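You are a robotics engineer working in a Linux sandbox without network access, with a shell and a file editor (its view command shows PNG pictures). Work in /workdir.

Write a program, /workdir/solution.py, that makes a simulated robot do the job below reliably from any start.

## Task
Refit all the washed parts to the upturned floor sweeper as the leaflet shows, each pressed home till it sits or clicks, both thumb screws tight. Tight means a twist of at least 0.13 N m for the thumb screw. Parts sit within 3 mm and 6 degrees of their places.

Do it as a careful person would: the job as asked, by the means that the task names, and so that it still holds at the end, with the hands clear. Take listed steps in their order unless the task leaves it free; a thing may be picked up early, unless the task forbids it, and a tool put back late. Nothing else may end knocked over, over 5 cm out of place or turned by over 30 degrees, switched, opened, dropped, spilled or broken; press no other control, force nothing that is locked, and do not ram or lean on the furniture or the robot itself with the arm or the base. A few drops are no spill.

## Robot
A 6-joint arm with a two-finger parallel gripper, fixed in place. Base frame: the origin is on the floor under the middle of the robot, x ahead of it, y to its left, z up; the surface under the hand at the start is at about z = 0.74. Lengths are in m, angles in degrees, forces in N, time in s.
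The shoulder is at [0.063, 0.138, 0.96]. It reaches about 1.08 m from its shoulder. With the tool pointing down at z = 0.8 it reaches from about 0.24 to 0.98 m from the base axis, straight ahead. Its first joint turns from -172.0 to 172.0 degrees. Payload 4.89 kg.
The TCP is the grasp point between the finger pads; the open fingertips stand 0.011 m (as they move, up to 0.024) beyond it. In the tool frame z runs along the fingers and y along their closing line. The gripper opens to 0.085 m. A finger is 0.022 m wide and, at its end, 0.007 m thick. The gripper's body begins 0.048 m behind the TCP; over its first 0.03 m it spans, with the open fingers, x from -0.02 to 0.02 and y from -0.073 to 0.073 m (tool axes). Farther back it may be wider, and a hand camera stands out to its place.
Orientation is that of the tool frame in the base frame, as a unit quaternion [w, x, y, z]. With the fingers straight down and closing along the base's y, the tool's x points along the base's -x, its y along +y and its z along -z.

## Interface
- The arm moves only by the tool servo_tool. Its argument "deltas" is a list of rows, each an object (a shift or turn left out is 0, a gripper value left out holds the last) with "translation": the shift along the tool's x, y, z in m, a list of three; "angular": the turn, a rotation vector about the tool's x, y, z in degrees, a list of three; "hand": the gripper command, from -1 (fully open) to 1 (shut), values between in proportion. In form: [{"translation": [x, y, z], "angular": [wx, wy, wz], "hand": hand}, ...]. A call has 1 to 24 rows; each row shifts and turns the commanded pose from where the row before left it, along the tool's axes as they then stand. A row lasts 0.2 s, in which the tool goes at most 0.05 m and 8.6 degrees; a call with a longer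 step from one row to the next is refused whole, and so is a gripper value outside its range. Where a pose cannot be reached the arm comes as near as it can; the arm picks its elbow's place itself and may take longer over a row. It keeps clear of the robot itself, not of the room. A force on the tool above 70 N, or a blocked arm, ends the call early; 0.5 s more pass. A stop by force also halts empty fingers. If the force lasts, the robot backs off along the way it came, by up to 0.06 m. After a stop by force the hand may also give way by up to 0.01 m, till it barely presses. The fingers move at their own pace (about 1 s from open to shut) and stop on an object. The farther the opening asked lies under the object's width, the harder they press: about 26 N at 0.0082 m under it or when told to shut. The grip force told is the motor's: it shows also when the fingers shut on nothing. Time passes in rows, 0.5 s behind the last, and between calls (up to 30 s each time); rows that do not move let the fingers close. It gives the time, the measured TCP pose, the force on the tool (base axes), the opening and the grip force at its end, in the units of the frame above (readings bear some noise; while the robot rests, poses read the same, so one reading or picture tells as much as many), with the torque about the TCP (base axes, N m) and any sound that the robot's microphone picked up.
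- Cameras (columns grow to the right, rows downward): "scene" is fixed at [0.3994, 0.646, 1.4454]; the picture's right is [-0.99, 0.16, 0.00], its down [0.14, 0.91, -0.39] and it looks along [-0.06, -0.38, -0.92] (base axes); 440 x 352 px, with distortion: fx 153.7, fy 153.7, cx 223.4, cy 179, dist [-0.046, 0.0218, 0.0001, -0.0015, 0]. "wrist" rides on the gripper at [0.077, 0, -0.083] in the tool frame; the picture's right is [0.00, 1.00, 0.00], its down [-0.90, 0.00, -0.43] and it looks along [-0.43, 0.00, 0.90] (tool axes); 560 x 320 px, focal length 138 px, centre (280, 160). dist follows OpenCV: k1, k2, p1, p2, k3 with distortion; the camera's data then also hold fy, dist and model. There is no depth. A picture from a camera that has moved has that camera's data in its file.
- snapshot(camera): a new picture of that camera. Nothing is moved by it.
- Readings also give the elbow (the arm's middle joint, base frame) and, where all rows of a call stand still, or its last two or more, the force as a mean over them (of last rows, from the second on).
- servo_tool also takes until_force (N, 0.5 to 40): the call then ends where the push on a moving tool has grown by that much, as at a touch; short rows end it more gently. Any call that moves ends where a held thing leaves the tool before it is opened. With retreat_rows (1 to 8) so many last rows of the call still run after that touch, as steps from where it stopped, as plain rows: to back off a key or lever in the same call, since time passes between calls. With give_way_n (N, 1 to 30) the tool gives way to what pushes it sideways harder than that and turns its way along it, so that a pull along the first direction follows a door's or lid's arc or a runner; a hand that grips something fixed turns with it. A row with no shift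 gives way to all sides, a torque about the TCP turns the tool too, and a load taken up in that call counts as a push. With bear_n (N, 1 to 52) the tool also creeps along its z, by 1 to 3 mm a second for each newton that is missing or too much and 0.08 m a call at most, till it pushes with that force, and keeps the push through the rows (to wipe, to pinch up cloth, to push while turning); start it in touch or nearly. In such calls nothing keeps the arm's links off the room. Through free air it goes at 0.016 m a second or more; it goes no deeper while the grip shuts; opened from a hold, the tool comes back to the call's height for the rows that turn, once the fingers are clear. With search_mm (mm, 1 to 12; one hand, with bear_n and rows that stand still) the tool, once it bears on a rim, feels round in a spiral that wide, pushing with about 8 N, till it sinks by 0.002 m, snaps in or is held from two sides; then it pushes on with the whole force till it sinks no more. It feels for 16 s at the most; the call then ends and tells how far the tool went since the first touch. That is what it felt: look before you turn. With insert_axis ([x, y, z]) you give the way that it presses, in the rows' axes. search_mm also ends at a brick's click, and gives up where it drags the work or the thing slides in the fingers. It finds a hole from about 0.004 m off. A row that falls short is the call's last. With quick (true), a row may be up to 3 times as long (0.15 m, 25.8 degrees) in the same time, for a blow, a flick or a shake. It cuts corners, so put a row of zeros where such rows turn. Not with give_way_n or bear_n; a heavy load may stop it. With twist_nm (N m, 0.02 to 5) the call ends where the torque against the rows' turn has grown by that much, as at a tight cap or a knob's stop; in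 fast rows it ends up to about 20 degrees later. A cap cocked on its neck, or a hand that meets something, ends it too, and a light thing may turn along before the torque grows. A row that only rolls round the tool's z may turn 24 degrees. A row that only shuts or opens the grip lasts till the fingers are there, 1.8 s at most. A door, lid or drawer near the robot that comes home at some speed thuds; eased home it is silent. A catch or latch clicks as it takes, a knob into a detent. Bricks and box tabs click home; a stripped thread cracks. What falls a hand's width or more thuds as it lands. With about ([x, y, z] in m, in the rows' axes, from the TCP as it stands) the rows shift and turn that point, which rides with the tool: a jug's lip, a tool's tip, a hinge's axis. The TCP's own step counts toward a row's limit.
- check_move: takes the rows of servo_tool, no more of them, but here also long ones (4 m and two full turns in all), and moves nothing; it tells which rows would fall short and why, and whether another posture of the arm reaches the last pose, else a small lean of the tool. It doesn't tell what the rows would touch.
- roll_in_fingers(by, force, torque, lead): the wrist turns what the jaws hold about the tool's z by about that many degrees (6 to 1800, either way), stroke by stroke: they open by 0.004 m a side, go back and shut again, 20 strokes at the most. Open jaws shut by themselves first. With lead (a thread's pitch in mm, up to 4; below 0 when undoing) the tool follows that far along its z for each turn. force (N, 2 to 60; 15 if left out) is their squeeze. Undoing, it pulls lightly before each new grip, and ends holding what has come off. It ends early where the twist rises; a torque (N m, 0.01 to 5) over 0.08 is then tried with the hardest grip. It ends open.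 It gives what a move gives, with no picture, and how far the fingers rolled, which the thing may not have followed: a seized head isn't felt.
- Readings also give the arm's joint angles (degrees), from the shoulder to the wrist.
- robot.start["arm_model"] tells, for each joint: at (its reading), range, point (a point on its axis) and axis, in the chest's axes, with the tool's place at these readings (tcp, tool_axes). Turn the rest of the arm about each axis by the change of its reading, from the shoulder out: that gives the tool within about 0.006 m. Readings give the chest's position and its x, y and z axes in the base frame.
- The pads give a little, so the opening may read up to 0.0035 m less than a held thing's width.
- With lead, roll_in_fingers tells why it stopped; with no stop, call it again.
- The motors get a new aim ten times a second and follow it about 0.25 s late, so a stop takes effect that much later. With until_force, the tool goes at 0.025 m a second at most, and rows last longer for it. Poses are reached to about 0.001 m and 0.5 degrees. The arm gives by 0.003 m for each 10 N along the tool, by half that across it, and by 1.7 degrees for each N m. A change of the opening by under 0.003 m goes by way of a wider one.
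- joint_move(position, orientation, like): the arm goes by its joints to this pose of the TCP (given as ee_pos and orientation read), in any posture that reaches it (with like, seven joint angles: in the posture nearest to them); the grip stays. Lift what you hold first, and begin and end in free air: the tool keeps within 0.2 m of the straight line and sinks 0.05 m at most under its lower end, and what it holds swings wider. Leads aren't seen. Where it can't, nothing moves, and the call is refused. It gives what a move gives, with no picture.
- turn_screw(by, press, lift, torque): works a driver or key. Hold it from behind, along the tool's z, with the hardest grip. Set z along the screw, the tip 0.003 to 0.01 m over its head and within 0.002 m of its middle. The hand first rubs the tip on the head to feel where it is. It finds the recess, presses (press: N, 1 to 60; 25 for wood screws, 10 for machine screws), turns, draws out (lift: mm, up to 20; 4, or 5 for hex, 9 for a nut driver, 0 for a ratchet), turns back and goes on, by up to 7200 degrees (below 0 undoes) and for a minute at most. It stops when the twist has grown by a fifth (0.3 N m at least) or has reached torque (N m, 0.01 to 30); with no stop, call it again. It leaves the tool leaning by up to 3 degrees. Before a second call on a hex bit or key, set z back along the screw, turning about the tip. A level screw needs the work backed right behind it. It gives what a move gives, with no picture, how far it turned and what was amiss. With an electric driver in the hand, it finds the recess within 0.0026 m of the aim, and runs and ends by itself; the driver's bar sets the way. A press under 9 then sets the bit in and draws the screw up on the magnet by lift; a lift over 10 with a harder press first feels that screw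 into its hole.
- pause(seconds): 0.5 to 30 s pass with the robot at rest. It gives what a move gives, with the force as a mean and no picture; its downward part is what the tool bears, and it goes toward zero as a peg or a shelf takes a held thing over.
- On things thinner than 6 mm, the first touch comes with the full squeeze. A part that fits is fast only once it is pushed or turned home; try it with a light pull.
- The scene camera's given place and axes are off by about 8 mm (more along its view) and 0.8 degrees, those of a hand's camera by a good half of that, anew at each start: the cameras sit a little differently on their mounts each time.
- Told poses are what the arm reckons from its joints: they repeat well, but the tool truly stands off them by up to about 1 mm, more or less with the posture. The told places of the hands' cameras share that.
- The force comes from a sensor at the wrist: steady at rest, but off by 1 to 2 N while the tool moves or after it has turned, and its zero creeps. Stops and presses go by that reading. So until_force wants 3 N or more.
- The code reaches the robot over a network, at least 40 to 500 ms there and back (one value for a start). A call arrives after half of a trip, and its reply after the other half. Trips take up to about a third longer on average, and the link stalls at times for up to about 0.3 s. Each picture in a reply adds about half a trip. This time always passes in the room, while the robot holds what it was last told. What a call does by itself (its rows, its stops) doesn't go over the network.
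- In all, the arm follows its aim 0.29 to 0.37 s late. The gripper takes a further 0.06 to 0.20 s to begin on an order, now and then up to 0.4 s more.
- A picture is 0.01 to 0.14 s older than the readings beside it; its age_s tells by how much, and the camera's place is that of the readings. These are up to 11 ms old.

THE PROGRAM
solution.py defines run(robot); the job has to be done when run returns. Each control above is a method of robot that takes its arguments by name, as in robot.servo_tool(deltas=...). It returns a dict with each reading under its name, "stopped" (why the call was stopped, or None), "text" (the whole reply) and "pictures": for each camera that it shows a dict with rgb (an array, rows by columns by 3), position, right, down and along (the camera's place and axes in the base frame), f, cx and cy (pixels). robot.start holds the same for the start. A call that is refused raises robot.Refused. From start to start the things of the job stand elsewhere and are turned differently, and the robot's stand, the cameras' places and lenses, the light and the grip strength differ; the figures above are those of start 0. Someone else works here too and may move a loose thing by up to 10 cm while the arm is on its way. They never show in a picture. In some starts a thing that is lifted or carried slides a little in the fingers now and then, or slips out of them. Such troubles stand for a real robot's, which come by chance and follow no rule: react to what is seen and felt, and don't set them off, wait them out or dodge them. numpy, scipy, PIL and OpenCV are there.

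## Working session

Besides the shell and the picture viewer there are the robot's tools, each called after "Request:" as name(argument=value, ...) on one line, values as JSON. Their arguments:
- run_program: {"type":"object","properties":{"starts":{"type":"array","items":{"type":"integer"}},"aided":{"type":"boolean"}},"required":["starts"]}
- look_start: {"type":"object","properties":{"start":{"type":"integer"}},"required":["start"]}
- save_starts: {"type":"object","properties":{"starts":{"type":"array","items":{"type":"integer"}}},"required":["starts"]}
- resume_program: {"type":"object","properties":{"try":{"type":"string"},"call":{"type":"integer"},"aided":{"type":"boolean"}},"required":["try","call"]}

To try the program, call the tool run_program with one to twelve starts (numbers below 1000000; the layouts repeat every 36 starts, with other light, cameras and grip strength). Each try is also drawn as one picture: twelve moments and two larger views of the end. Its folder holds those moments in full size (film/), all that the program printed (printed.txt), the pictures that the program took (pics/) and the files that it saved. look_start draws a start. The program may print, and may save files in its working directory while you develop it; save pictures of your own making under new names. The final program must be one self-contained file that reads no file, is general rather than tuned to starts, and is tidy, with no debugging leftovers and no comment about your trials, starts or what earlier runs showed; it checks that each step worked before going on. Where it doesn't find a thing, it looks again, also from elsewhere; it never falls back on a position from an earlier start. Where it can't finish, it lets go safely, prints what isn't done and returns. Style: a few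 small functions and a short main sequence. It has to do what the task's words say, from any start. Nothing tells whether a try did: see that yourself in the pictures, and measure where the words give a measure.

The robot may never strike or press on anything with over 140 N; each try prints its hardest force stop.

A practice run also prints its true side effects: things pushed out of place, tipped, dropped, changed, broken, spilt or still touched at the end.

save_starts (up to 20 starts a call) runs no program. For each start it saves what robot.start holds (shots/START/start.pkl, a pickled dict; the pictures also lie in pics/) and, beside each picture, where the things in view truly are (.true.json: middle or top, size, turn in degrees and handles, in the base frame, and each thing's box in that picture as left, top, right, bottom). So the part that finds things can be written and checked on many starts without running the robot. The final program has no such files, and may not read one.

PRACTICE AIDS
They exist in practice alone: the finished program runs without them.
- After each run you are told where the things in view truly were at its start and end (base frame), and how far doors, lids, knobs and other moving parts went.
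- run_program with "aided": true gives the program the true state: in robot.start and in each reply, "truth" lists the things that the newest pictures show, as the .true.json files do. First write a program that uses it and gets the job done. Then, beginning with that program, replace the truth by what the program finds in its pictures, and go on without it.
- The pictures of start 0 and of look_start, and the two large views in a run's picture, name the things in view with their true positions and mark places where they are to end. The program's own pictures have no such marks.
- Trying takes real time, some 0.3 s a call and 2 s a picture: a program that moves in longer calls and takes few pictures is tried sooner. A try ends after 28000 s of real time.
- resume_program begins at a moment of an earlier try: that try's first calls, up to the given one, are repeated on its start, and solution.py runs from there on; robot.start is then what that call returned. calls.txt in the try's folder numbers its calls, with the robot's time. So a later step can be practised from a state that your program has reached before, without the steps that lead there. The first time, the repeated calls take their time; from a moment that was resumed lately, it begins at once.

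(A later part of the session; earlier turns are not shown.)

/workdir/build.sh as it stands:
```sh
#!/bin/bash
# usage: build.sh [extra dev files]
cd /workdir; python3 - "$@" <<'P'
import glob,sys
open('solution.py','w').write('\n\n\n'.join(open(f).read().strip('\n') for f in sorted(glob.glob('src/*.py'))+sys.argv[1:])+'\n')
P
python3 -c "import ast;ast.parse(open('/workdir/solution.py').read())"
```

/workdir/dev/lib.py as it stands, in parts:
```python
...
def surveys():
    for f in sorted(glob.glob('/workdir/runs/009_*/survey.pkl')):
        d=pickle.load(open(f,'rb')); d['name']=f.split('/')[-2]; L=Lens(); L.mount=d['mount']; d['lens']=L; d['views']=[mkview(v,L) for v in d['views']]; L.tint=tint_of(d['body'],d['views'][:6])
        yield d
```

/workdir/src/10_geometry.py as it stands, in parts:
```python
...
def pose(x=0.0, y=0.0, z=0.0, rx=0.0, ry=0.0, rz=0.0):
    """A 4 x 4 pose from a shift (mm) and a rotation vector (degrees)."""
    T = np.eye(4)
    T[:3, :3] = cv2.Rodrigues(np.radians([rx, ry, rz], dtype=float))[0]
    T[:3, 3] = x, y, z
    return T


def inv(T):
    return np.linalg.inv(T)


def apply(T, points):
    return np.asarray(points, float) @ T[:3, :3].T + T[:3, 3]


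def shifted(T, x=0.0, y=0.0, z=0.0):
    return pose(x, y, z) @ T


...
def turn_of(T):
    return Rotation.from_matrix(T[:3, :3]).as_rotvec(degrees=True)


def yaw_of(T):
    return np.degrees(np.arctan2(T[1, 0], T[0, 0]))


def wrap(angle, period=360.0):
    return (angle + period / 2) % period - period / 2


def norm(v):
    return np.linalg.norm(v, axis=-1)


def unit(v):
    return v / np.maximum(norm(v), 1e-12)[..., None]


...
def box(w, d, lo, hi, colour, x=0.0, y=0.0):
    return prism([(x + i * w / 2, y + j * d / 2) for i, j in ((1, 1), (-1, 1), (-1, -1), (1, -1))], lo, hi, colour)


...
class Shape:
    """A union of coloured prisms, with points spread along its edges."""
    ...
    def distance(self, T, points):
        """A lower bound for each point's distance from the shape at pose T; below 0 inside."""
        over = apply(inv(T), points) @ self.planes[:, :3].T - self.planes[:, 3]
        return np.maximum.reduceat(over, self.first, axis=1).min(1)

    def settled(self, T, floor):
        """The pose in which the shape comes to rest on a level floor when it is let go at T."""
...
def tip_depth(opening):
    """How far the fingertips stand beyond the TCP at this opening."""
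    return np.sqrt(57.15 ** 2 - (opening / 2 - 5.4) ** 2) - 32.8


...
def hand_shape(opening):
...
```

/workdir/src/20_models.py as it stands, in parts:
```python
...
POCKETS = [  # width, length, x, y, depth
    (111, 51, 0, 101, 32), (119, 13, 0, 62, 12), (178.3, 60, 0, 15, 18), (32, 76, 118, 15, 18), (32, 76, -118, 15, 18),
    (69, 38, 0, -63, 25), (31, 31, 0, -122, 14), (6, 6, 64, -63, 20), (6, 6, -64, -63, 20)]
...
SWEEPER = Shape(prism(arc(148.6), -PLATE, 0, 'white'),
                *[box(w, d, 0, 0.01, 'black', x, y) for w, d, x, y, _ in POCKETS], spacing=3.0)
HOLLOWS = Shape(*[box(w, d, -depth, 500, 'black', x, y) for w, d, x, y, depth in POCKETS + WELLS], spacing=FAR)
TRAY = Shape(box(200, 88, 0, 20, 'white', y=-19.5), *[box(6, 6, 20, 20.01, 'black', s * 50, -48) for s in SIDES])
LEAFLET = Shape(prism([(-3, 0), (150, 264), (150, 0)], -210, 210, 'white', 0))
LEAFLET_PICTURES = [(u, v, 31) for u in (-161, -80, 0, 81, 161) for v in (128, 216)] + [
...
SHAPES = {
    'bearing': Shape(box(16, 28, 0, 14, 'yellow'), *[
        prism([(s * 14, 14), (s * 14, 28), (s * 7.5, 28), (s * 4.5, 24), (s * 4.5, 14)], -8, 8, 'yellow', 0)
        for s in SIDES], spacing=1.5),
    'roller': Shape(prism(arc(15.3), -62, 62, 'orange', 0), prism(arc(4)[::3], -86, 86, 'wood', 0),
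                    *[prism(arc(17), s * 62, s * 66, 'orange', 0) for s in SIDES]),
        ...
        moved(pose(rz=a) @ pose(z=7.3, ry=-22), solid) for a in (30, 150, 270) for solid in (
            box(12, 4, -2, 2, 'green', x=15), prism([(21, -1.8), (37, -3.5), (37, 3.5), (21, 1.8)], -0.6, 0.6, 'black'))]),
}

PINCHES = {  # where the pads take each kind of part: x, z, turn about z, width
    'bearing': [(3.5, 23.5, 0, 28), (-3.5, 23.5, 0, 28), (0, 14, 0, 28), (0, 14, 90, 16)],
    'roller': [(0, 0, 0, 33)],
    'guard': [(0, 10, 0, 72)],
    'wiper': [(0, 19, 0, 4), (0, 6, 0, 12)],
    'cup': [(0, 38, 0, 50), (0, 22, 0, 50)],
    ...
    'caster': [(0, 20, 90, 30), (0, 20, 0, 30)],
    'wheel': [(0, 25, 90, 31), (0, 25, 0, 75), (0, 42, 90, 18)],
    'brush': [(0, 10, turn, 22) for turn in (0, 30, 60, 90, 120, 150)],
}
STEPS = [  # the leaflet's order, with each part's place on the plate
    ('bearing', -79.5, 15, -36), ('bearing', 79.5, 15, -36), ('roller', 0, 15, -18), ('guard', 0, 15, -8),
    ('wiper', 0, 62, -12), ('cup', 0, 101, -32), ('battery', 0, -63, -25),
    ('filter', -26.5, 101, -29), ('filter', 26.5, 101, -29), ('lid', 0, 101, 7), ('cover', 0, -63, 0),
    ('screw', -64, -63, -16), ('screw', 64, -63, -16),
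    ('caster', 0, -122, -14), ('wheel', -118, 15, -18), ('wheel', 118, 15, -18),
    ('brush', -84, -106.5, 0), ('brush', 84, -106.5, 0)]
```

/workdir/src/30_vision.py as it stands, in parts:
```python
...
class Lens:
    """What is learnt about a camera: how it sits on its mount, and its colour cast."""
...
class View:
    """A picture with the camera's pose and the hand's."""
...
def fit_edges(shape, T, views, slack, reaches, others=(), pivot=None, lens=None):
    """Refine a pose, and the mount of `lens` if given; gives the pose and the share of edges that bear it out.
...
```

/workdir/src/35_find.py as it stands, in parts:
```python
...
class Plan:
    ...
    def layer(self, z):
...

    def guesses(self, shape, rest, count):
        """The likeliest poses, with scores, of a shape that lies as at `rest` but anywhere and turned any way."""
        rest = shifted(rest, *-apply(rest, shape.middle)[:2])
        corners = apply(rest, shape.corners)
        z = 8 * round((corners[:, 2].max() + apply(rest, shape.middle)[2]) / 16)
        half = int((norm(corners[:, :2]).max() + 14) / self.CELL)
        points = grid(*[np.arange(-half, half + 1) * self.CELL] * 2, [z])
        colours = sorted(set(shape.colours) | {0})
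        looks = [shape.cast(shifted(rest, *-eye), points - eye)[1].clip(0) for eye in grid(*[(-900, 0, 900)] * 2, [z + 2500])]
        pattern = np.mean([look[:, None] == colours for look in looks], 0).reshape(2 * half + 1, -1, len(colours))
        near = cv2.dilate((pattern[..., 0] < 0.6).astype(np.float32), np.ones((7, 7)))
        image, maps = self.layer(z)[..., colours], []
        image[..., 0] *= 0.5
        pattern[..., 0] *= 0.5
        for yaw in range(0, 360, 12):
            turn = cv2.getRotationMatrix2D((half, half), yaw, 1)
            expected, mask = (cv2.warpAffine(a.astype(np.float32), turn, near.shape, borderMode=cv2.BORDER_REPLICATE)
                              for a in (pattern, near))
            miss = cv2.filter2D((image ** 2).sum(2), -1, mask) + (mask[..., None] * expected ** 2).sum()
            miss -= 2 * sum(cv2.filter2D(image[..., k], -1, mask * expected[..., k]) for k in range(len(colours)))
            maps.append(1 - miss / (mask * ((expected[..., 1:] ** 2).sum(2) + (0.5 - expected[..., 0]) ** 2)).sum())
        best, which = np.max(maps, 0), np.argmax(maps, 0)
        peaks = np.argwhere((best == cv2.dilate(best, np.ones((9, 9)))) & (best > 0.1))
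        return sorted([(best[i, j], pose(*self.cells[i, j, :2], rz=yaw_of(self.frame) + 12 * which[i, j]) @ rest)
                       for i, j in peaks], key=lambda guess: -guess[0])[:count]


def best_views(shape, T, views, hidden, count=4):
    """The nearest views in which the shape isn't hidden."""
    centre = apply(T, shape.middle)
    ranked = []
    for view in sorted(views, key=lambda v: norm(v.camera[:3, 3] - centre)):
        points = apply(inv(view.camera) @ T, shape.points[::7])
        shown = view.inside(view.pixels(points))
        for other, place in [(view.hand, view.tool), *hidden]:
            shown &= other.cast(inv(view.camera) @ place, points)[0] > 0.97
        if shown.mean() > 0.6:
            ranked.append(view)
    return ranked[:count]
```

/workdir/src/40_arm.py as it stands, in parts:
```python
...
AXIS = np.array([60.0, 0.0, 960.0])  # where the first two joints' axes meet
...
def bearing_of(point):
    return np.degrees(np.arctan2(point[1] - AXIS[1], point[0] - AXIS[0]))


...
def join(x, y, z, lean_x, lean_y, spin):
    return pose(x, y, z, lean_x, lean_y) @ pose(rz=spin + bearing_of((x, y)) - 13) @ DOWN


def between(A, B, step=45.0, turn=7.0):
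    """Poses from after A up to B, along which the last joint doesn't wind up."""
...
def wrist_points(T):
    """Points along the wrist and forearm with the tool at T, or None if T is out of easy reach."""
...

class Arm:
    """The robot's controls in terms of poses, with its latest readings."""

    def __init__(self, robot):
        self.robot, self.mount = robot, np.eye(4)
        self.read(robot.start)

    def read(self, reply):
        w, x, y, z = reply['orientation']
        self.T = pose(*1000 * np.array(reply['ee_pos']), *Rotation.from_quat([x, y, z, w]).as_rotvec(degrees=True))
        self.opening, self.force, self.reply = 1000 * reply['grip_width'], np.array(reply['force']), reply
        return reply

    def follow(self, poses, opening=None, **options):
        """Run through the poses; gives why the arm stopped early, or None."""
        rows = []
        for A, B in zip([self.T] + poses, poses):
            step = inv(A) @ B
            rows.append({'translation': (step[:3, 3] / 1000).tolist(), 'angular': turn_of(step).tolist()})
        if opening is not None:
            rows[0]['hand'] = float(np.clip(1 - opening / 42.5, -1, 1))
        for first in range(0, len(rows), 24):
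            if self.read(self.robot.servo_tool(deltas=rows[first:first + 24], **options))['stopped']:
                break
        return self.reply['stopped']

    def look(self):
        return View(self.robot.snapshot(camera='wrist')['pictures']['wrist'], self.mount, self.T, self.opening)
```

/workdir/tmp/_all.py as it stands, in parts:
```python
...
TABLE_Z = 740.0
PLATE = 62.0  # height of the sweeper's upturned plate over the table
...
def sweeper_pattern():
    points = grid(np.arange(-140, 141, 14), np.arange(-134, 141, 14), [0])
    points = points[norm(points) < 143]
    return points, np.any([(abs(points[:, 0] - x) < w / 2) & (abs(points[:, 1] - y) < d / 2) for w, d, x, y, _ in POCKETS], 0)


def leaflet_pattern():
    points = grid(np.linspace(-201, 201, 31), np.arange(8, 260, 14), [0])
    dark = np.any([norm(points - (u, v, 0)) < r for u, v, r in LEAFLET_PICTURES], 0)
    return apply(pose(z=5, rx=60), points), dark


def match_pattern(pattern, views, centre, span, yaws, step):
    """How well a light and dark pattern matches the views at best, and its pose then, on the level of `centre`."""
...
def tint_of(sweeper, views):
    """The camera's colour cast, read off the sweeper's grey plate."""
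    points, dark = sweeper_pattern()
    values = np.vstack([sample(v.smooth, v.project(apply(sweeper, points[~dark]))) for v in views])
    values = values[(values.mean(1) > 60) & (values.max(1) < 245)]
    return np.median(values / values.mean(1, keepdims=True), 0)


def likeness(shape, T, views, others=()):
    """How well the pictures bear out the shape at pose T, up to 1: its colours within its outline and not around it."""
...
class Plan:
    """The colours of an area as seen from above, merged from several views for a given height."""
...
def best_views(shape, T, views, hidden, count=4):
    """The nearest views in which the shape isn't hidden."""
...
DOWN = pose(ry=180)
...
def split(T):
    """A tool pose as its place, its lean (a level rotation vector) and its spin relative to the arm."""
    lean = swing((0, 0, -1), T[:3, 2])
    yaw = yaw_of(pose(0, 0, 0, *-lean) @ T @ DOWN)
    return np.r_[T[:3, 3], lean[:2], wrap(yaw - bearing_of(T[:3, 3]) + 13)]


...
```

View /workdir/tmp/a.png

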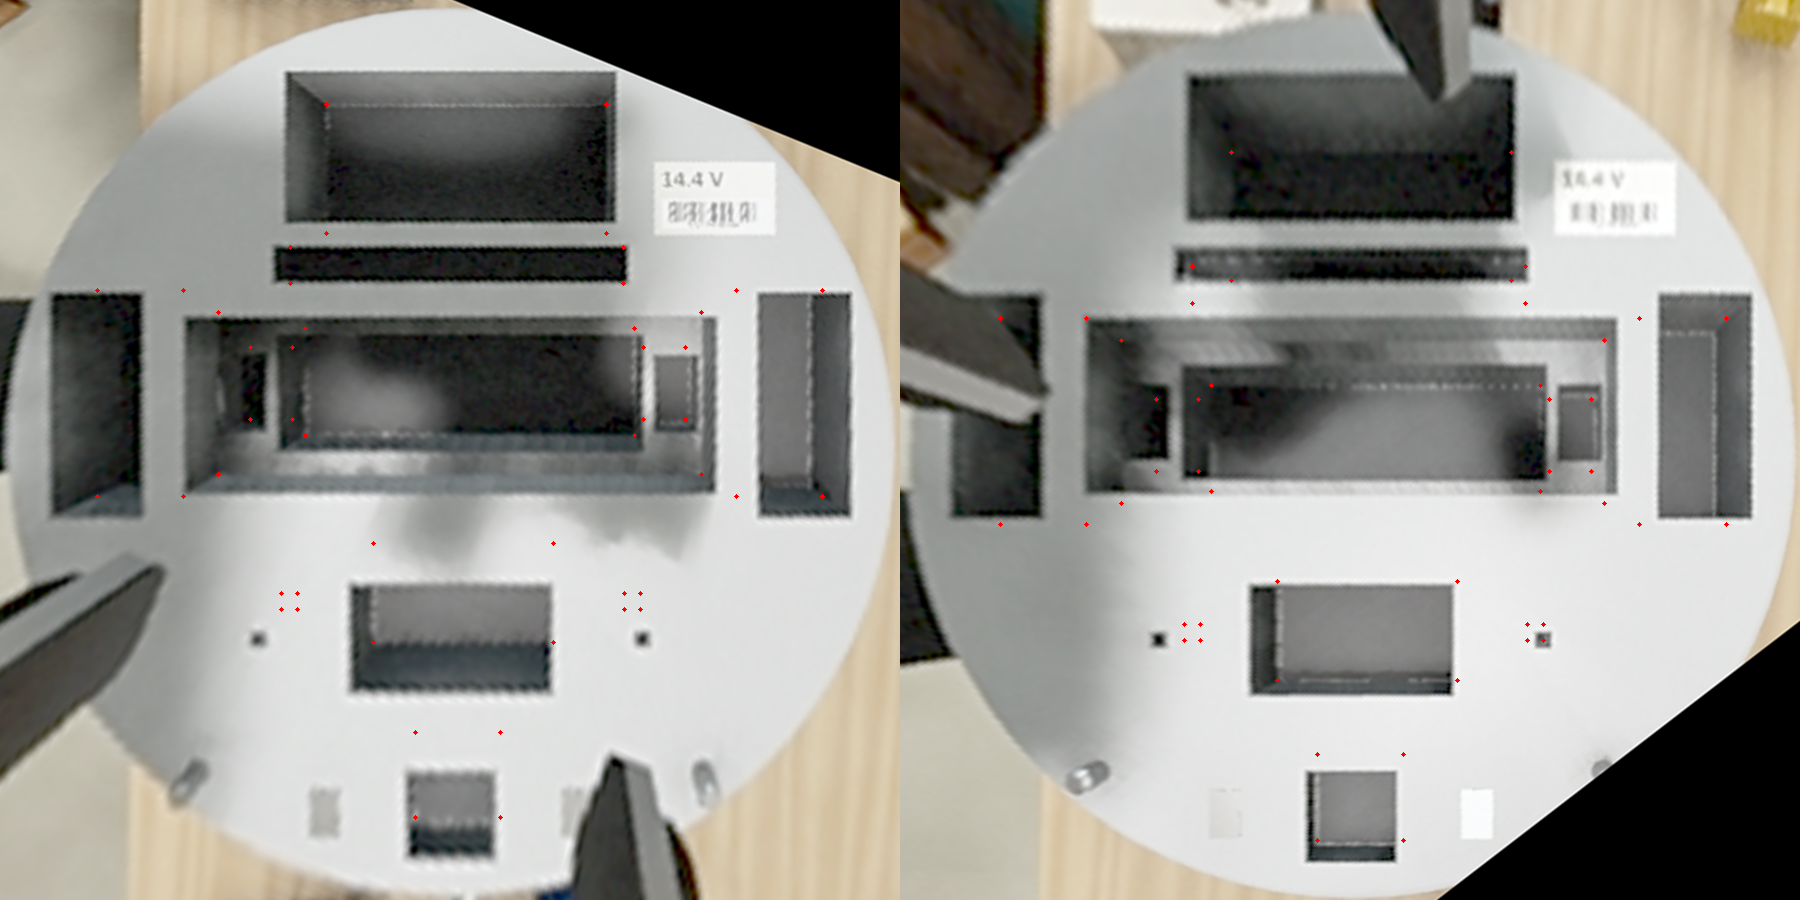

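```bash
cd /workdir; python3 - <<'E'
s=open('/workdir/src/20_models.py').read()
s=s.replace("(119, 13, 0, 62, 12)","(119, 13, 0, 62, 9)").replace("118, 15, 18)","118, 15, 26)").replace("118, 15, -18)","118, 15, -26)").replace("62, -12)","62, -9)")
s=s.replace("'wheel': [(0, 25, 90, 31), (0, 25, 0, 75), (0, 42, 90, 18)]","'wheel': [(0, 24, 90, 31), (0, 24, 0, 75)]")
open('/workdir/src/20_models.py','w').write(s)
s=open('/workdir/src/40_arm.py').read()
s=s[:s.index('class Arm:')]+'''class Arm:
    """The robot's controls in terms of poses, with its latest readings."""

    def __init__(self, robot):
        self.robot, self.lens, self.heard = robot, Lens(), ''
        self.read(robot.start)

    def read(self, reply):
        w, x, y, z = reply['orientation']
        self.T = pose(*1000 * np.array(reply['ee_pos']), *Rotation.from_quat([x, y, z, w]).as_rotvec(degrees=True))
        self.aim, self.opening, self.force = self.T, 1000 * reply['grip_width'], np.array(reply['force'])
        self.heard += str(reply.get('sound', ''))
        return reply

    def follow(self, poses, opening=None, **options):
        """Run through the poses; gives why the arm stopped early, or None."""
        for first in range(0, len(poses), 24):
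            batch = poses[first:first + 24]
            steps = [inv(A) @ B for A, B in zip([self.aim] + batch, batch)]
            rows = [{'translation': (step[:3, 3] / 1000).tolist(), 'angular': turn_of(step).tolist()} for step in steps]
            if opening is not None:
                rows[0]['hand'] = float(np.clip(1 - opening / 42.5, -1, 1))
            stopped = self.read(self.robot.servo_tool(deltas=rows, **options))['stopped']
            if stopped or 'bear_n' in options:
                return stopped
            lag = inv(batch[-1]) @ self.T
            self.aim = batch[-1] @ pose(*0.4 * lag[:3, 3], *0.4 * turn_of(lag)) if norm(lag[:3, 3]) < 5 else self.T
        return None

    def go(self, T, opening=None, step=45.0, **options):
        return self.follow(between(self.aim, T, step) + [T], opening, **options)

    def grip(self, opening):
        self.follow([self.aim] * 2, opening)

    def look(self):
        return View(self.robot.snapshot(camera='wrist')['pictures']['wrist'], self.lens, self.T, self.opening)
'''
open('/workdir/src/40_arm.py','w').write(s)
E
cat > src/50_bench.py <<'E'
# ---------------------------------------------------------------- the bench: what stands where

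TRAVEL_Z = TABLE_Z + 160
SNUG = 0.03  # slack for a pose that is known to be level and on the table


class Trouble(Exception):
    """A step didn't work."""


class Part:
    def __init__(self, kind, T, score=1.0):
        self.kind, self.shape, self.T, self.score, self.fitted = kind, SHAPES[kind], T, score, False

    @property
    def centre(self):
        return apply(self.T, self.shape.middle)

    def overlaps(self, other):
        return any((a.shape.distance(a.T, apply(b.T, b.shape.points[::5])) < 4).mean() > 0.3
                   for a, b in ((self, other), (other, self)))


class Bench:
    """The arm and the things around it."""

    def __init__(self, robot):
        self.arm, self.parts = Arm(robot), []
        self.sweeper = self.leaflet = self.table = self.held = self.in_hand = None

    def fixtures(self):
        return [(SWEEPER, self.sweeper), (LEAFLET, self.leaflet)]

    def near(self, point, reach, but=None):
        """The shapes and poses of the parts within reach of a point."""
        return [(p.shape, p.T) for p in self.parts if p is not but and norm(p.T[:3, 3] - point) < reach + p.shape.radius]

    def room(self, shape, T, but=None):
        """How far a shape at pose T stays from the table, the sweeper and the parts."""
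        points = apply(T, shape.points)
        points = points[points[:, 2] < TABLE_Z + 125]
        gaps = [[25.0], points[:, 2] - TABLE_Z,
                np.maximum(SWEEPER.distance(self.sweeper, points), -HOLLOWS.distance(self.sweeper, points))]
        for other, place in self.near(T[:3, 3], shape.radius, but):
            gaps += [other.distance(place, points), shape.distance(T, apply(place, other.corners))]
        return np.concatenate(gaps).min()

    def allows(self, T):
        """Whether the arm reaches a pose and keeps off the leaflet there."""
        wrist = wrist_points(T)
        if wrist is None or wrist[:, 2].min() < TABLE_Z + 95:
            return False
        if self.leaflet is None:
            return True
        hand = [hand_shape(60).corners, CAMERA.corners] + ([apply(self.in_hand, self.held.shape.corners)] if self.held else [])
        return (LEAFLET.distance(self.leaflet, wrist).min() > 70
                and LEAFLET.distance(self.leaflet, apply(T, np.vstack(hand))).min() > 8)

    def route(self, A, B):
        """Poses from A to B that rise over the parts and go round the leaflet."""
        a, b = (shifted(T, z=max(0, TRAVEL_Z - T[2, 3])) for T in (A, B))
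        for first, second in sorted(product(range(0, 400, 70), repeat=2), key=sum):
            drawn_in = [shifted(T, *-by * unit(T[:2, 3] - AXIS[:2])) for T, by in ((a, first), (b, second))]
            stops = [A, a, *drawn_in, b, B]
            poses = [T for P, Q in zip(stops, stops[1:]) if not np.allclose(P, Q) for T in between(P, Q)]
            if all(self.allows(T) for T in poses[1:]):
                return poses + [B]
        raise Trouble('no way round the leaflet')

    def travel(self, T, opening=None):
        stopped = self.arm.follow(self.route(self.arm.aim, T), opening)
        if stopped:
            raise Trouble(f'stopped on the way: {stopped}')

    def look_from(self, x, y, height, spin, lean=0.0):
        """A picture from over this spot, or from as near to it as the arm may go."""
        out = pose(rz=bearing_of((x, y)))[:2, :2]
        poses = (join(*(x, y) - by * out[:, 0], TABLE_Z + height, *-lean * out[:, 1], spin) for by in range(0, 600, 20))
        self.travel(next(filter(self.allows, poses), self.arm.aim), 85)
        return self.arm.look()

    def find_sweeper(self):
        """Find the sweeper and the leaflet, and learn the hand camera's mount and tint on the sweeper's plate."""
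        arm, pictures = self.arm, self.arm.robot.start['pictures']
        ahead = np.array([480, 250, TABLE_Z + PLATE])
        hints = [match_pattern(sweeper_pattern(), [view], ahead, 400, range(0, 360, 15), 14)
                 for view in (View(pictures['scene'], Lens()), View(pictures['wrist'], arm.lens, arm.T))]
        spots = [T[:3, 3] for _, T in sorted(hints, key=lambda hint: -hint[0])]
        for spot in spots + [apply(pose(rz=a), (600, 0, ahead[2])) for a in (40, 15, -10, 65)]:
            views = [self.look_from(*spot[:2], 260, 13)]
            score, T = match_pattern(sweeper_pattern(), views, spot, 180, range(0, 360, 15), 12)
            if score > 0.58:
                break
        else:
            raise Trouble('the sweeper is nowhere to be seen')
        x, y = T[:2, 3]
        out = pose(x, y, TABLE_Z, rz=bearing_of((x, y)) - 90)
        leaning = self.look_from(*apply(out, (0, -30, 0))[:2], 210, 13, 35)
        for spin, height, back, lean in ((-110, 150, 25, 0), (13, 110, 30, 18), (130, 150, 25, 0), (70, 115, -10, -15)):
            arm.go(join(x, y, TABLE_Z + height, 0, 0, spin) @ pose(-back, ry=-lean))
            views.append(arm.look())
        arm.lens.tint = tint_of(T, views)
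        self.sweeper, share = fit_edges(SWEEPER, T, views, (10, 10, 1, 0.1, 0.1, 5), (10, 8, 5, 3, 2, 2), lens=arm.lens)
        log('sweeper', share, vec(self.sweeper), vec(arm.lens.mount))
        yaws = yaw_of(out) + np.arange(-45, 46, 9)
        self.leaflet = match_pattern(leaflet_pattern(), [leaning], apply(out, (0, 250, 0)), 220, yaws, 14)[1]
        self.table = out @ pose(rz=wrap(yaw_of(self.leaflet) - yaw_of(out)) / 2)

    def check(self, kind, T, views, reaches=(6, 4, 2, 1.5), but=None):
        """The part that the views show near pose T, with a score that tells how surely."""
        shape = SHAPES[kind]
        others = self.fixtures() + self.near(T[:3, 3], shape.radius + 20, but)
        views = best_views(shape, T, views, self.fixtures())
        if not views:
            return Part(kind, T, 0.0)
        give = 3.0 if kind in ('roller', 'screw') else SNUG
        T, share = fit_edges(shape, T, views, (10, 10, give, give, give, 15), reaches, others)
        return Part(kind, T, share + likeness(shape, T, views, others))

    def missing(self):
        kinds = [step[0] for step in STEPS] + ['tray']
        return [kind for kind in SHAPES if kinds.count(kind) > sum(part.kind == kind for part in self.parts)]

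    def spot(self, plan, kinds, attitudes):
        """Add the missing parts of these kinds that the plan's views show."""
        found = []
        for kind, attitude in product(kinds, attitudes):
            guesses = plan.guesses(SHAPES[kind], SHAPES[kind].settled(attitude, TABLE_Z), 4)
            found += [self.check(kind, T, plan.views) for score, T in guesses if score > 0.3]
        for part in sorted(found, key=lambda p: -p.score):
            if part.score > SURE.get(part.kind, 0.7) and part.kind in self.missing() and not any(map(part.overlaps, self.parts)):
                log('found', part.kind, part.score, vec(part.T))
                self.parts.append(part)

    def survey(self, shift=0.0):
        """Look the table over for the missing parts."""
        views = [self.look_from(*apply(self.table, (side * x + shift, y, 0))[:2], 210, 13 + side * spin)
                 for side in SIDES for x, y, spin in ((380, -50, -90), (400, 190, -90), (330, 330, 90), (330, 70, 90))]
        plan = Plan(views, self.table @ pose(y=90), 660, 400, self.fixtures())
        self.spot(plan, [kind for kind in self.missing() if kind not in ('screw', 'tray')], ATTITUDES[:1])
        self.spot(plan, self.missing(), ATTITUDES)
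E
python3 - <<'E'
s=open('/workdir/src/20_models.py').read()
i=s.index('TRAY ='); j=s.index('LEAFLET =')
s=s[:i]+"CAMERA = Shape(box(70, 50, -110, -68, 'black', x=63), spacing=8.0)\n"+s[j:]
s=s.replace("""-0.6, 0.6, 'black'))]),
}""","""-0.6, 0.6, 'black'))]),
    'tray': Shape(box(200, 88, 0, 20, 'white', y=-19.5), spacing=3.0),
}
ATTITUDES = [pose(), pose(rx=180), pose(rx=90), pose(ry=90)]
SURE = {'brush': 0.5, 'tray': 0.6}  # scores from which a find counts, where that isn't 0.7""")
open('/workdir/src/20_models.py','w').write(s)
E
cat > dev/log.py <<'E'
import pickle,time,os
np.set_printoptions(precision=2,suppress=True,linewidth=200)
def vec(T): return np.r_[T[:3,3],turn_of(T)]
_LOG=open('log.txt','a') if 'runs' in os.getcwd() else None
def log(*a):
    print(*[round(float(x),2) if isinstance(x,(float,np.floating)) else x for x in a],file=_LOG,flush=True)
class Spy:
    def __init__(s,robot): s.r=robot; s.start=robot.start; s.Refused=robot.Refused; s.n=0; s.t0=time.time(); s.last=robot.start; s.truth=robot.start.get('truth')
    def __getattr__(s,name):
        def f(**k):
            r=getattr(s.r,name)(**k); s.n+=1
            if name=='snapshot':
                s.truth=r.get('truth')
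                pickle.dump(dict(pic=r['pictures'][k['camera']],truth=s.truth,last={a:b for a,b in s.last.items() if a not in('pictures','truth')}),open(f'v{s.n:03d}.pkl','wb')); log(f'  #{s.n} snap t={time.time()-s.t0:.0f}')
            else:
                s.last=r
                extra={a:b for a,b in r.items() if a not in('stopped','text','clock','ee_pos','orientation','force','moment','grip_width','gripper_force','joint angles','elbow','pictures','truth','chest position','chest axes') and not a.startswith('joints allow')}
                log(f'  #{s.n}',name[:5],len(k.get('deltas',())),{a:(np.round(b,2).tolist()) for a,b in k.items() if a!='deltas'} or '','p',np.array(r['ee_pos'])*1000,'F',np.array(r['force']).round(1),'w',round(r['grip_width']*1000,1),'g',r['gripper_force'],r['stopped'] or '',extra or '')
            return r
        return f
E
cat > tmp/t.py <<'E'
from dev.lib import *
def log(*a): pass
for n,d in enumerate(surveys()):
    if n%2!=int(sys.argv[1]): continue
    V=d['views']; body=d['body']; t=time.time()
    b=Bench.__new__(Bench); b.parts=[]; b.sweeper=body; b.leaflet=d['leaf']; b.table=pose(*body[:3,3],rz=bearing_of(body[:3,3])-90)
    plan=Plan(V,b.table@pose(y=90),660,400,b.fixtures())
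    b.spot(plan, [kind for kind in b.missing() if kind not in ('screw', 'tray')], ATTITUDES[:1])
    b.spot(plan, b.missing(), ATTITUDES)
    print(d['name'],round(time.time()-t),b.missing(),[(p.kind,round(p.score,2),p.T[2,2].round(1),(inv(b.table)@p.T)[:2,3].round()) for p in b.parts if p.T[2,2]<.9 or p.kind=='tray' or p.score<.75])
E
(./py tmp/t.py 0 > tmp/o0 & ./py tmp/t.py 1 > tmp/o1; wait); sort tmp/o0 tmp/o1 | sed 's/np.float64//g;s/array//g'
```

```text
Traceback (most recent call last):
  File "/workdir/tmp/t.py", line 8, in <module>
    b.spot(plan, [kind for kind in b.missing() if kind not in ('screw', 'tray')], ATTITUDES[:1])
    ~~~~~~^^^^^^^^^^^^^^^^^^^^^^^^^^^^^^^^^^^^^^^^^^^^^^^^^^^^^^^^^^^^^^^^^^^^^^^^^^^^^^^^^^^^^^
  File "/workdir/tmp/_all.py", line 755, in spot
    log('found', part.kind, part.score, vec(part.T))
    ^^^
NameError: name 'log' is not defined
Traceback (most recent call last):
  File "/workdir/tmp/t.py", line 8, in <module>
    b.spot(plan, [kind for kind in b.missing() if kind not in ('screw', 'tray')], ATTITUDES[:1])
    ~~~~~~^^^^^^^^^^^^^^^^^^^^^^^^^^^^^^^^^^^^^^^^^^^^^^^^^^^^^^^^^^^^^^^^^^^^^^^^^^^^^^^^^^^^^^
  File "/workdir/tmp/_all.py", line 755, in spot
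    log('found', part.kind, part.score, vec(part.T))
    ^^^
NameError: name 'log' is not defined
```

```bash
cd /workdir; cat >> dev/lib.py <<'E'
def log(*a):
    if os.environ.get('V'): print(*[round(float(x),2) if isinstance(x,(float,np.floating)) else x for x in a])
E
(./py tmp/t.py 0 > tmp/o0 & ./py tmp/t.py 1 > tmp/o1; wait); sort tmp/o0 tmp/o1 | sed 's/np.float64//g;s/array//g'
```

```text
009_start11 14 ['tray'] [('screw', (0.97), (-1.0), ([-122., -165.]))]
009_start13 15 [] [('tray', (0.65), (1.0), ([ 104., -282.]))]
009_start15 19 ['wheel', 'tray'] [('cup', (0.73), (-1.0), ([ 658., -201.]))]
009_start16 12 [] [('tray', (1.25), (1.0), ([-277.,  -91.]))]
009_start18 15 [] [('brush', (0.71), (1.0), ([369., 170.])), ('brush', (0.69), (1.0), ([-262.,  366.])), ('screw', (1.2), (-1.0), ([-507.,  -71.])), ('tray', (0.86), (1.0), ([ 102., -285.])), ('wheel', (0.72), (0.0), ([277., 240.]))]
009_start20 23 [] [('bearing', (1.3), (-1.0), ([-281.,  398.])), ('tray', (1.29), (1.0), ([-315.,  -18.])), ('caster', (1.0), (-0.0), ([-279.,  264.])), ('wheel', (0.71), (0.0), ([ 381., -219.]))]
009_start23 12 [] [('brush', (0.72), (1.0), ([422., 151.])), ('brush', (0.6), (1.0), ([-393.,  270.])), ('tray', (0.66), (-0.0), ([-307., -103.]))]
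009_start3 15 ['battery'] [('tray', (0.77), (1.0), ([-617.,   69.]))]
009_start30 13 [] [('brush', (0.75), (1.0), ([-324.,  117.])), ('brush', (0.66), (1.0), ([308., 319.])), ('screw', (1.24), (0.0), ([-297.,  -22.])), ('tray', (1.1), (1.0), ([-287.,  -99.]))]
009_start4 12 [] [('cover', (0.74), (1.0), ([-373.,  201.])), ('filter', (0.71), (1.0), ([-390.,   63.])), ('brush', (0.63), (1.0), ([494.,  40.])), ('brush', (0.58), (1.0), ([-279.,   18.])), ('tray', (0.71), (1.0), ([ 103., -305.]))]
009_start44 15 ['caster'] [('tray', (0.76), (1.0), ([-637.,   47.]))]
009_start9 16 ['caster'] [('tray', (0.96), (1.0), ([ 108., -305.]))]
```

```bash
cd /workdir; python3 - <<'E'
s=open('/workdir/src/35_find.py').read()
s=s.replace('''    def guesses(self''','''    def table_outline(self):
        wood = cv2.morphologyEx((self.layer(TABLE_Z)[..., 0] > 0.85).astype(np.uint8), cv2.MORPH_OPEN, np.ones((5, 5)))
        _, labels, stats, _ = cv2.connectedComponentsWithStats(wood)
        return cv2.convexHull(self.cells[(stats[labels, 4] > 0.15 * wood.sum()) & (wood > 0), :2].astype(np.float32))

    def guesses(self''')
open('/workdir/src/35_find.py','w').write(s)
s=open('/workdir/src/50_bench.py').read()
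s=s.replace("self.table = self.held","self.table = self.outline = self.held")
s=s.replace('''            guesses = plan.guesses(SHAPES[kind], SHAPES[kind].settled(attitude, TABLE_Z), 4)
            found += [self.check(kind, T, plan.views) for score, T in guesses if score > 0.3]
''','''            guesses = [T for T in plan.guesses(SHAPES[kind], SHAPES[kind].settled(attitude, TABLE_Z))
                       if cv2.pointPolygonTest(self.outline, tuple(T[:2, 3]), True) > -10][:4]
            if kind == 'tray':
                guesses += [pose(*p.T[:2, 3], TABLE_Z, rz=yaw_of(p.T) + turn)
                            for p in self.parts if p.kind == 'roller' for turn in (0, 180)]
            found += [self.check(kind, T, plan.views) for T in guesses]
''')
s=s.replace('''        found = []
        for kind, attitude''','''        found = []
        self.outline = plan.table_outline() if self.outline is None else self.outline
        for kind, attitude''')
s=s.replace('''        self.spot(plan, self.missing(), ATTITUDES)
''','''        self.spot(plan, set(self.missing()) & {'tray'}, ATTITUDES[:1])
        self.spot(plan, self.missing(), ATTITUDES)
''')
open('/workdir/src/50_bench.py','w').write(s)
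s=open('/workdir/src/35_find.py').read()
s=s.replace("def guesses(self, shape, rest, count):","def guesses(self, shape, rest):").replace("The likeliest poses, with scores, of a shape that lies as at `rest` but anywhere and turned any way.","Poses, the likeliest first, of a shape that lies as at `rest` but anywhere and turned any way.")
s=s.replace("(best > 0.1))","(best > 0.3))")
i=s.index("        return sorted([(best[i, j]"); j=s.index("def best_views")
s=s[:i]+'''        return [pose(*self.cells[i, j, :2], rz=yaw_of(self.frame) + 12 * which[i, j]) @ rest
                for i, j in sorted(peaks, key=lambda peak: -best[tuple(peak)])]


'''+s[j:]
open('/workdir/src/35_find.py','w').write(s)
E
sed -i "s/^    b.spot(plan, b.missing(), ATTITUDES)/    b.spot(plan,['tray'],ATTITUDES[:1]); b.spot(plan, b.missing(), ATTITUDES)/" tmp/t.py; cp tmp/t.py dev/t_survey.py
(./py tmp/t.py 0 > tmp/o0 & ./py tmp/t.py 1 > tmp/o1; wait); sort tmp/o0 tmp/o1 | sed 's/np.float64//g;s/array//g'
```

```text
Traceback (most recent call last):
  File "/workdir/tmp/t.py", line 8, in <module>
    b.spot(plan, [kind for kind in b.missing() if kind not in ('screw', 'tray')], ATTITUDES[:1])
    ~~~~~~^^^^^^^^^^^^^^^^^^^^^^^^^^^^^^^^^^^^^^^^^^^^^^^^^^^^^^^^^^^^^^^^^^^^^^^^^^^^^^^^^^^^^^
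  File "/workdir/tmp/_all.py", line 755, in spot
    self.outline = plan.table_outline() if self.outline is None else self.outline
                                           ^^^^^^^^^^^^
AttributeError: 'Bench' object has no attribute 'outline'
Traceback (most recent call last):
  File "/workdir/tmp/t.py", line 8, in <module>
    b.spot(plan, [kind for kind in b.missing() if kind not in ('screw', 'tray')], ATTITUDES[:1])
    ~~~~~~^^^^^^^^^^^^^^^^^^^^^^^^^^^^^^^^^^^^^^^^^^^^^^^^^^^^^^^^^^^^^^^^^^^^^^^^^^^^^^^^^^^^^^
  File "/workdir/tmp/_all.py", line 755, in spot
    self.outline = plan.table_outline() if self.outline is None else self.outline
                                           ^^^^^^^^^^^^
AttributeError: 'Bench' object has no attribute 'outline'
```

```bash
cd /workdir; sed -i "s/b.parts=\[\];/b.parts=[]; b.outline=None;/" dev/t_survey.py
(./py dev/t_survey.py 0 > tmp/o0 & ./py dev/t_survey.py 1 > tmp/o1; wait); sort tmp/o0 tmp/o1 | sed 's/np.float64//g;s/array//g'
```

```text
009_start11 20 ['tray'] [('screw', (0.97), (-1.0), ([-122., -165.]))]
009_start13 20 [] [('tray', (0.85), (-0.0), ([460., 479.]))]
009_start15 13 ['wheel'] [('tray', (0.7), (1.0), ([-665.,  129.]))]
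009_start16 10 [] [('tray', (1.25), (1.0), ([-277.,  -91.]))]
009_start18 15 [] [('brush', (0.71), (1.0), ([369., 170.])), ('brush', (0.69), (1.0), ([-262.,  366.])), ('tray', (0.65), (1.0), ([-597.,  382.])), ('screw', (1.2), (-1.0), ([-507.,  -71.])), ('wheel', (0.72), (0.0), ([277., 240.]))]
009_start20 18 [] [('tray', (1.29), (1.0), ([-315.,  -18.])), ('bearing', (1.3), (-1.0), ([-281.,  398.])), ('caster', (1.0), (-0.0), ([-279.,  264.])), ('wheel', (0.71), (0.0), ([ 381., -219.]))]
009_start23 16 [] [('brush', (0.72), (1.0), ([422., 151.])), ('brush', (0.6), (1.0), ([-393.,  270.])), ('tray', (0.66), (-0.0), ([-307., -103.]))]
009_start3 14 ['battery'] [('tray', (0.6), (1.0), ([-585.,  286.]))]
009_start30 13 [] [('brush', (0.75), (1.0), ([-324.,  117.])), ('brush', (0.66), (1.0), ([308., 319.])), ('tray', (1.1), (1.0), ([-287.,  -99.])), ('screw', (1.24), (0.0), ([-297.,  -22.]))]
009_start4 13 [] [('cover', (0.74), (1.0), ([-373.,  201.])), ('filter', (0.71), (1.0), ([-390.,   63.])), ('brush', (0.63), (1.0), ([494.,  40.])), ('brush', (0.58), (1.0), ([-279.,   18.])), ('tray', (0.7), (-0.0), ([-582.,  -29.]))]
009_start44 13 ['screw', 'caster'] [('tray', (1.21), (1.0), ([-360.,  -85.]))]
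009_start9 15 ['caster'] [('tray', (0.82), (1.0), ([-616.,  349.]))]
```

```bash
cd /workdir; python3 - <<'E'
s=open('/workdir/src/50_bench.py').read()
s=s.replace('''        return any((a.shape.distance(a.T, apply(b.T, b.shape.points[::5])) < 4).mean() > 0.3
                   for a, b in ((self, other), (other, self)))''','''        return 'tray' not in (self.kind, other.kind) and any(
            (a.shape.distance(a.T, apply(b.T, b.shape.points[::5])) < 4).mean() > 0.3 for a, b in ((self, other), (other, self)))''')
s=s.replace("SURE.get(part.kind, 0.7)","SURE.get(part.kind, 0.7) + 0.2 * (part.T[2, 2] < 0.9)")
open('/workdir/src/50_bench.py','w').write(s)
s=open('/workdir/src/20_models.py').read()
s=s.replace("{'brush': 0.5, 'tray': 0.6}","{'brush': 0.5}")
s=s.replace("STEPS = [","TURNS = {'screw': 15, 'brush': 120}  # the turn after which a part looks the same, where that isn't 180\nSTEPS = [")
open('/workdir/src/20_models.py','w').write(s)
E
cat > src/60_handle.py <<'E'
# ---------------------------------------------------------------- taking hold

BITE = 5.0  # how far the fingertips reach beyond the middle of a pinch


class Grip:
    """A way to hold a part: the tool's pose in the part's frame, and the width between the pads."""

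    def __init__(self, pinch, flip, lean):
        x, z, turn, self.width = pinch
        self.tool = (pose(x, 0, z, rz=turn + flip) @ DOWN @ pose(ry=lean)
                     @ pose(z=BITE - tip_depth(self.width) - 4 * abs(np.sin(np.radians(2 * lean)))))

    def room(self, bench, part, T, margin):
        """The hand's clearance with the part at pose T and the fingers this much wider than the part."""
        tool = T @ self.tool
        hands = [hand_shape(round(min(85, self.width + extra))) for extra in (0, margin)]
        return min(bench.room(shape, tool, part) for shape in hands + [CAMERA])


@lru_cache(maxsize=None)
def grips_of(kind):
    grips = [Grip(*choice) for choice in product(PINCHES[kind], (0, 180), range(-180, 180, 10))]
    return [g for g in grips if hand_shape(round(g.width + 3)).distance(g.tool, SHAPES[kind].points).min() > 0 or kind in ('brush',)]


def lean_of(tool):
    return norm(split(tool)[3:5])


def choose(bench, part, goals):
    """The best grip and goal."""
    options = []
    for grip in grips_of(part.kind):
        tool = part.T @ grip.tool
        if lean_of(tool) < 62 and bench.allows(tool) and bench.allows(shifted(tool, z=60)):
            options += [(lean_of(tool) + 2 * lean_of(goal @ grip.tool) - 2 * grip.tool[2, 3]
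                         + sum(max(0, abs(split(T @ grip.tool)[5]) - 90) for T in (part.T, goal)) / 20, grip, goal)
                        for goal in goals if lean_of(goal @ grip.tool) < 42]
    best = None
    for cost, grip, goal in sorted(options, key=lambda o: o[0]):
        if best and cost > best[0]:
            break
        if bench.allows(goal @ grip.tool):
            rooms = [grip.room(bench, part, part.T, 10), grip.room(bench, part, goal, 5)]
            cost += 20 * sum(max(0, 1 - r) for r in rooms)
            if not best or cost < best[0]:
                best = (cost, grip, goal, rooms)
    if not best:
        raise Trouble(f'no way to hold the {part.kind}')
    log('grip', part.kind, best[0], vec(best[1].tool @ DOWN), np.array(best[3]))
    return best[1:3]


def goals_for(bench, part, place):
    if part.kind == 'roller':
        level = pose(*part.T[:3, 3], rz=yaw_of(part.T))
        part.T = level @ pose(ry=-np.degrees(np.arcsin(part.T[2, 0])))
    return [bench.sweeper @ pose(*place, rz=turn) for turn in range(0, 360, TURNS.get(part.kind, 180))]
E
cat > dev/x1.py <<'E'
ENTRY=dict(bearing=18,roller=14,guard=8,wiper=9,cup=32,battery=25,filter=41,lid=5,cover=12,screw=20,caster=14,wheel=26,brush=10)
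PRESS=dict(bearing=[(0,0,28)],roller=[(0,0,16)],guard=[(82,0,26),(-82,0,26)],wiper=[(0,0,26)],cup=[(0,0,30)],battery=[(0,0,37)],filter=[(0,0,35)],lid=[(0,0,13)],cover=[(0,0,15)],screw=[],caster=[(0,0,42)],wheel=[(0,0,58)],brush=[(0,0,16)])
TN={'bearing':'roller bearing','roller':'brush roller','battery':'battery pack','cover':'battery cover','filter':'pleated filter','wheel':'wheel unit','brush':'corner brush','screw':'thumb screw','guard':'roller guard','wiper':'wiper strip','caster':'front caster','cup':'dust cup','lid':'dust cup lid'}
def truth(bench,kind,T):
    ts=[t for t in bench.arm.robot.truth or [] if t['name']==TN[kind]]
    if ts:
        t=min(ts,key=lambda t:norm(np.array(t['centre'])*1000-T[:3,3]))
        log('   TRUTH rel',apply(inv(T),np.array(t['centre'])*1000),'yaw',wrap(t['yaw']-yaw_of(T),180),'tilt',t['tilt'],'foot',t['foot_top_z'][0]*1000-802)
def install(bench,kind,place):
    arm=bench.arm; log('=====',kind,place)
    part=min((p for p in bench.parts if p.kind==kind and not p.fitted),key=lambda p:norm(p.centre-AXIS))
    for _ in range(3):
        grip,goal=choose(bench,part,goals_for(bench,part,place))
        bench.travel(shifted(part.T@grip.tool,z=55),85)
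        v=arm.look(); seen=bench.check(kind,part.T,[v],but=part)
        log('close',seen.score,vec(inv(part.T)@seen.T)); truth(bench,kind,seen.T)
        if seen.score>SURE.get(kind,.7): part.T=seen.T; break
        bench.parts.remove(part); v2=bench.look_from(*part.T[:2,3],200,13)
        bench.spot(Plan([v,v2],pose(*part.T[:3,3]),220,220,bench.fixtures()),[kind],ATTITUDES[:1]); part=bench.parts[-1]
        if part.kind!=kind: raise Trouble('lost')
    tool=part.T@grip.tool
    arm.go(shifted(tool,z=20),grip.width+(5 if kind=='roller' else 10))
    arm.go(tool,until_force=6)
    arm.grip(0)
    bench.held,bench.in_hand=part,inv(arm.T)@part.T
    log('in hand vs plan',vec(grip.tool@bench.in_hand))
    arm.go(shifted(arm.aim,z=30),step=10)
    bench.travel(shifted(goal@grip.tool,z=ENTRY[kind]+8))
    if arm.opening<grip.width-12 or arm.opening<.8: raise Trouble('slipped')
    v=arm.look()
    P,share=fit_edges(part.shape,arm.T@inv(grip.tool),[v],(5,.3,4,.5,6,.5),(6,4,2,1.5),pivot=arm.T@pose(z=18))
    log('in hand',share,vec(inv(arm.T@pose(z=18))@P@grip.tool@pose(z=18))); truth(bench,kind,P)
    S,share=fit_edges(SWEEPER,bench.sweeper,[v],(3,3,.5,.1,.1,1),(4,2,1.5),[(part.shape,P)]+bench.near(goal[:3,3],200,part),pivot=goal)
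    log('body',share,vec(inv(goal)@S@inv(bench.sweeper)@goal))
    goal=S@inv(bench.sweeper)@goal; hold=inv(P)@arm.T
    end=next(h for h in np.arange(0,60,.5) if bench.room(hand_shape(round(grip.width+4)),shifted(goal@hold,z=h),part)>.3)
    log('end',end)
    arm.go(shifted(goal@hold,z=ENTRY[kind]+3)); log('off',vec(inv(goal)@arm.T@inv(hold)))
    st=arm.go(shifted(goal@hold,z=end-(3 if end==0 else 0)),until_force=6); off=vec(inv(goal)@arm.T@inv(hold)); log('off',off)
    if st and off[2]>ENTRY[kind]-3:
        arm.follow([arm.aim]*2,bear_n=15,search_mm=3); log(arm.robot.last['text'][:400]); log('off',vec(inv(goal)@arm.T@inv(hold)))
    arm.grip(grip.width+5)
    bench.held=None; part.T=goal; part.fitted=True
    arm.go(shifted(arm.aim,z=45)); arm.look(); truth(bench,kind,goal)
    for p in PRESS[kind]:
        T=pose(*apply(goal,p),rz=yaw_of(arm.aim@DOWN))@DOWN@pose(z=-tip_depth(10))
        if kind=='bearing': T=pose(*arm.aim[:2,3],T[2,3],rz=yaw_of(arm.aim@DOWN))@DOWN
        arm.go(shifted(T,z=35),14 if kind=='bearing' else 0)
        arm.go(shifted(T,z=-10),until_force=5); log('touch',arm.T[2,3]-T[2,3])
        arm.go(shifted(T,z=-15),until_force=25); log('press',arm.T[2,3]-T[2,3])
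        arm.go(shifted(T,z=35))
    if kind=='screw':
        arm.go(shifted(arm.aim,z=-45),until_force=5)
        r=arm.read(arm.robot.roll_in_fingers(by=1800,force=20,torque=.18,lead=1.0)); log(r['text'][:900])
        arm.go(shifted(arm.aim,z=45))
    arm.grip(85); arm.look(); truth(bench,kind,goal)
def run(robot):
    bench=Bench(Spy(robot)); bench.find_sweeper(); bench.survey(); log('missing',bench.missing())
    for kind,*place in STEPS:
        try: install(bench,kind,place)
        except (Trouble,ValueError) as e:
            log('TROUBLE',e); bench.held=None; bench.arm.grip(85)
E
bash build.sh dev/log.py dev/x1.py
```

```text
(no output)
```

Request:
run_program(starts=[0], aided=true)

```text
start 0: the program ran to its end; ended at 791 s after 348 calls; force stops 1, the hardest at 83 N; side effects: none; picture: runs/010_start0/film.png
truly, at the start (base frame, m): floor sweeper body middle [0.395, 0.452, 0.776], turned -45.0 degrees; roller bearing middle [0.108, 0.483, 0.754], turned 17.0 degrees; roller bearing middle [0.323, 0.695, 0.754], turned -75.0 degrees; brush roller middle [0.134, 0.603, 0.762], turned -44.0 degrees; battery pack middle [0.212, 0.679, 0.758], turned -6.0 degrees; battery cover middle [-0.026, 0.747, 0.747], turned 59.0 degrees; pleated filter middle [0.808, 0.18, 0.757], turned 146.0 degrees; pleated filter middle [0.358, 0.765, 0.757], turned -115.0 degrees; wheel unit middle [0.633, 0.37, 0.769], turned 76.0 degrees; corner brush middle [0.21, 0.869, 0.751], turned 175.0 degrees; thumb screw middle [0.177, 0.482, 0.756], turned -47.0 degrees; wheel unit middle [0.811, 0.421, 0.769], turned -101.0 degrees; corner brush middle [0.742, 0.223, 0.751], turned -117.0 degrees; thumb screw middle [0.17, 0.758, 0.756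], turned -179.0 degrees; roller guard middle [0.514, 0.138, 0.753], turned -40.0 degrees; wiper strip middle [0.695, 0.275, 0.753], turned -145.0 degrees
truly, at the end (base frame, m): floor sweeper body middle [0.401, 0.454, 0.776], turned -46.0 degrees; brush roller middle [0.407, 0.463, 0.797], turned 131.0 degrees; battery pack middle [0.357, 0.411, 0.809], turned -46.0 degrees; battery cover middle [0.313, 0.366, 0.809], turned -21.0 degrees; pleated filter middle [0.458, 0.548, 0.818], turned 134.0 degrees; pleated filter middle [0.493, 0.505, 0.792], turned -46.0 degrees; wheel unit middle [0.33, 0.55, 0.804], turned 134.0 degrees; corner brush middle [0.21, 0.869, 0.751], turned 175.0 degrees; wheel unit middle [0.811, 0.421, 0.769], turned -101.0 degrees; corner brush middle [0.751, 0.224, 0.751], turned -116.0 degrees; thumb screw middle [0.401, 0.365, 0.812], turned -108.0 degrees; roller guard middle [0.407, 0.456, 0.815], turned -48.0 degrees; wiper strip middle [0.435, 0.488, 0.815], turned 132.0 degrees; front caster middle [0.31, 0.368, 0.838], turned 134.0 degrees; dust cup middle [0.474, 0.525, 0.792], turned 134.0 degrees; dust cup lid middle [0.467, 0.493, 0.827], turned -44.0 degrees
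```

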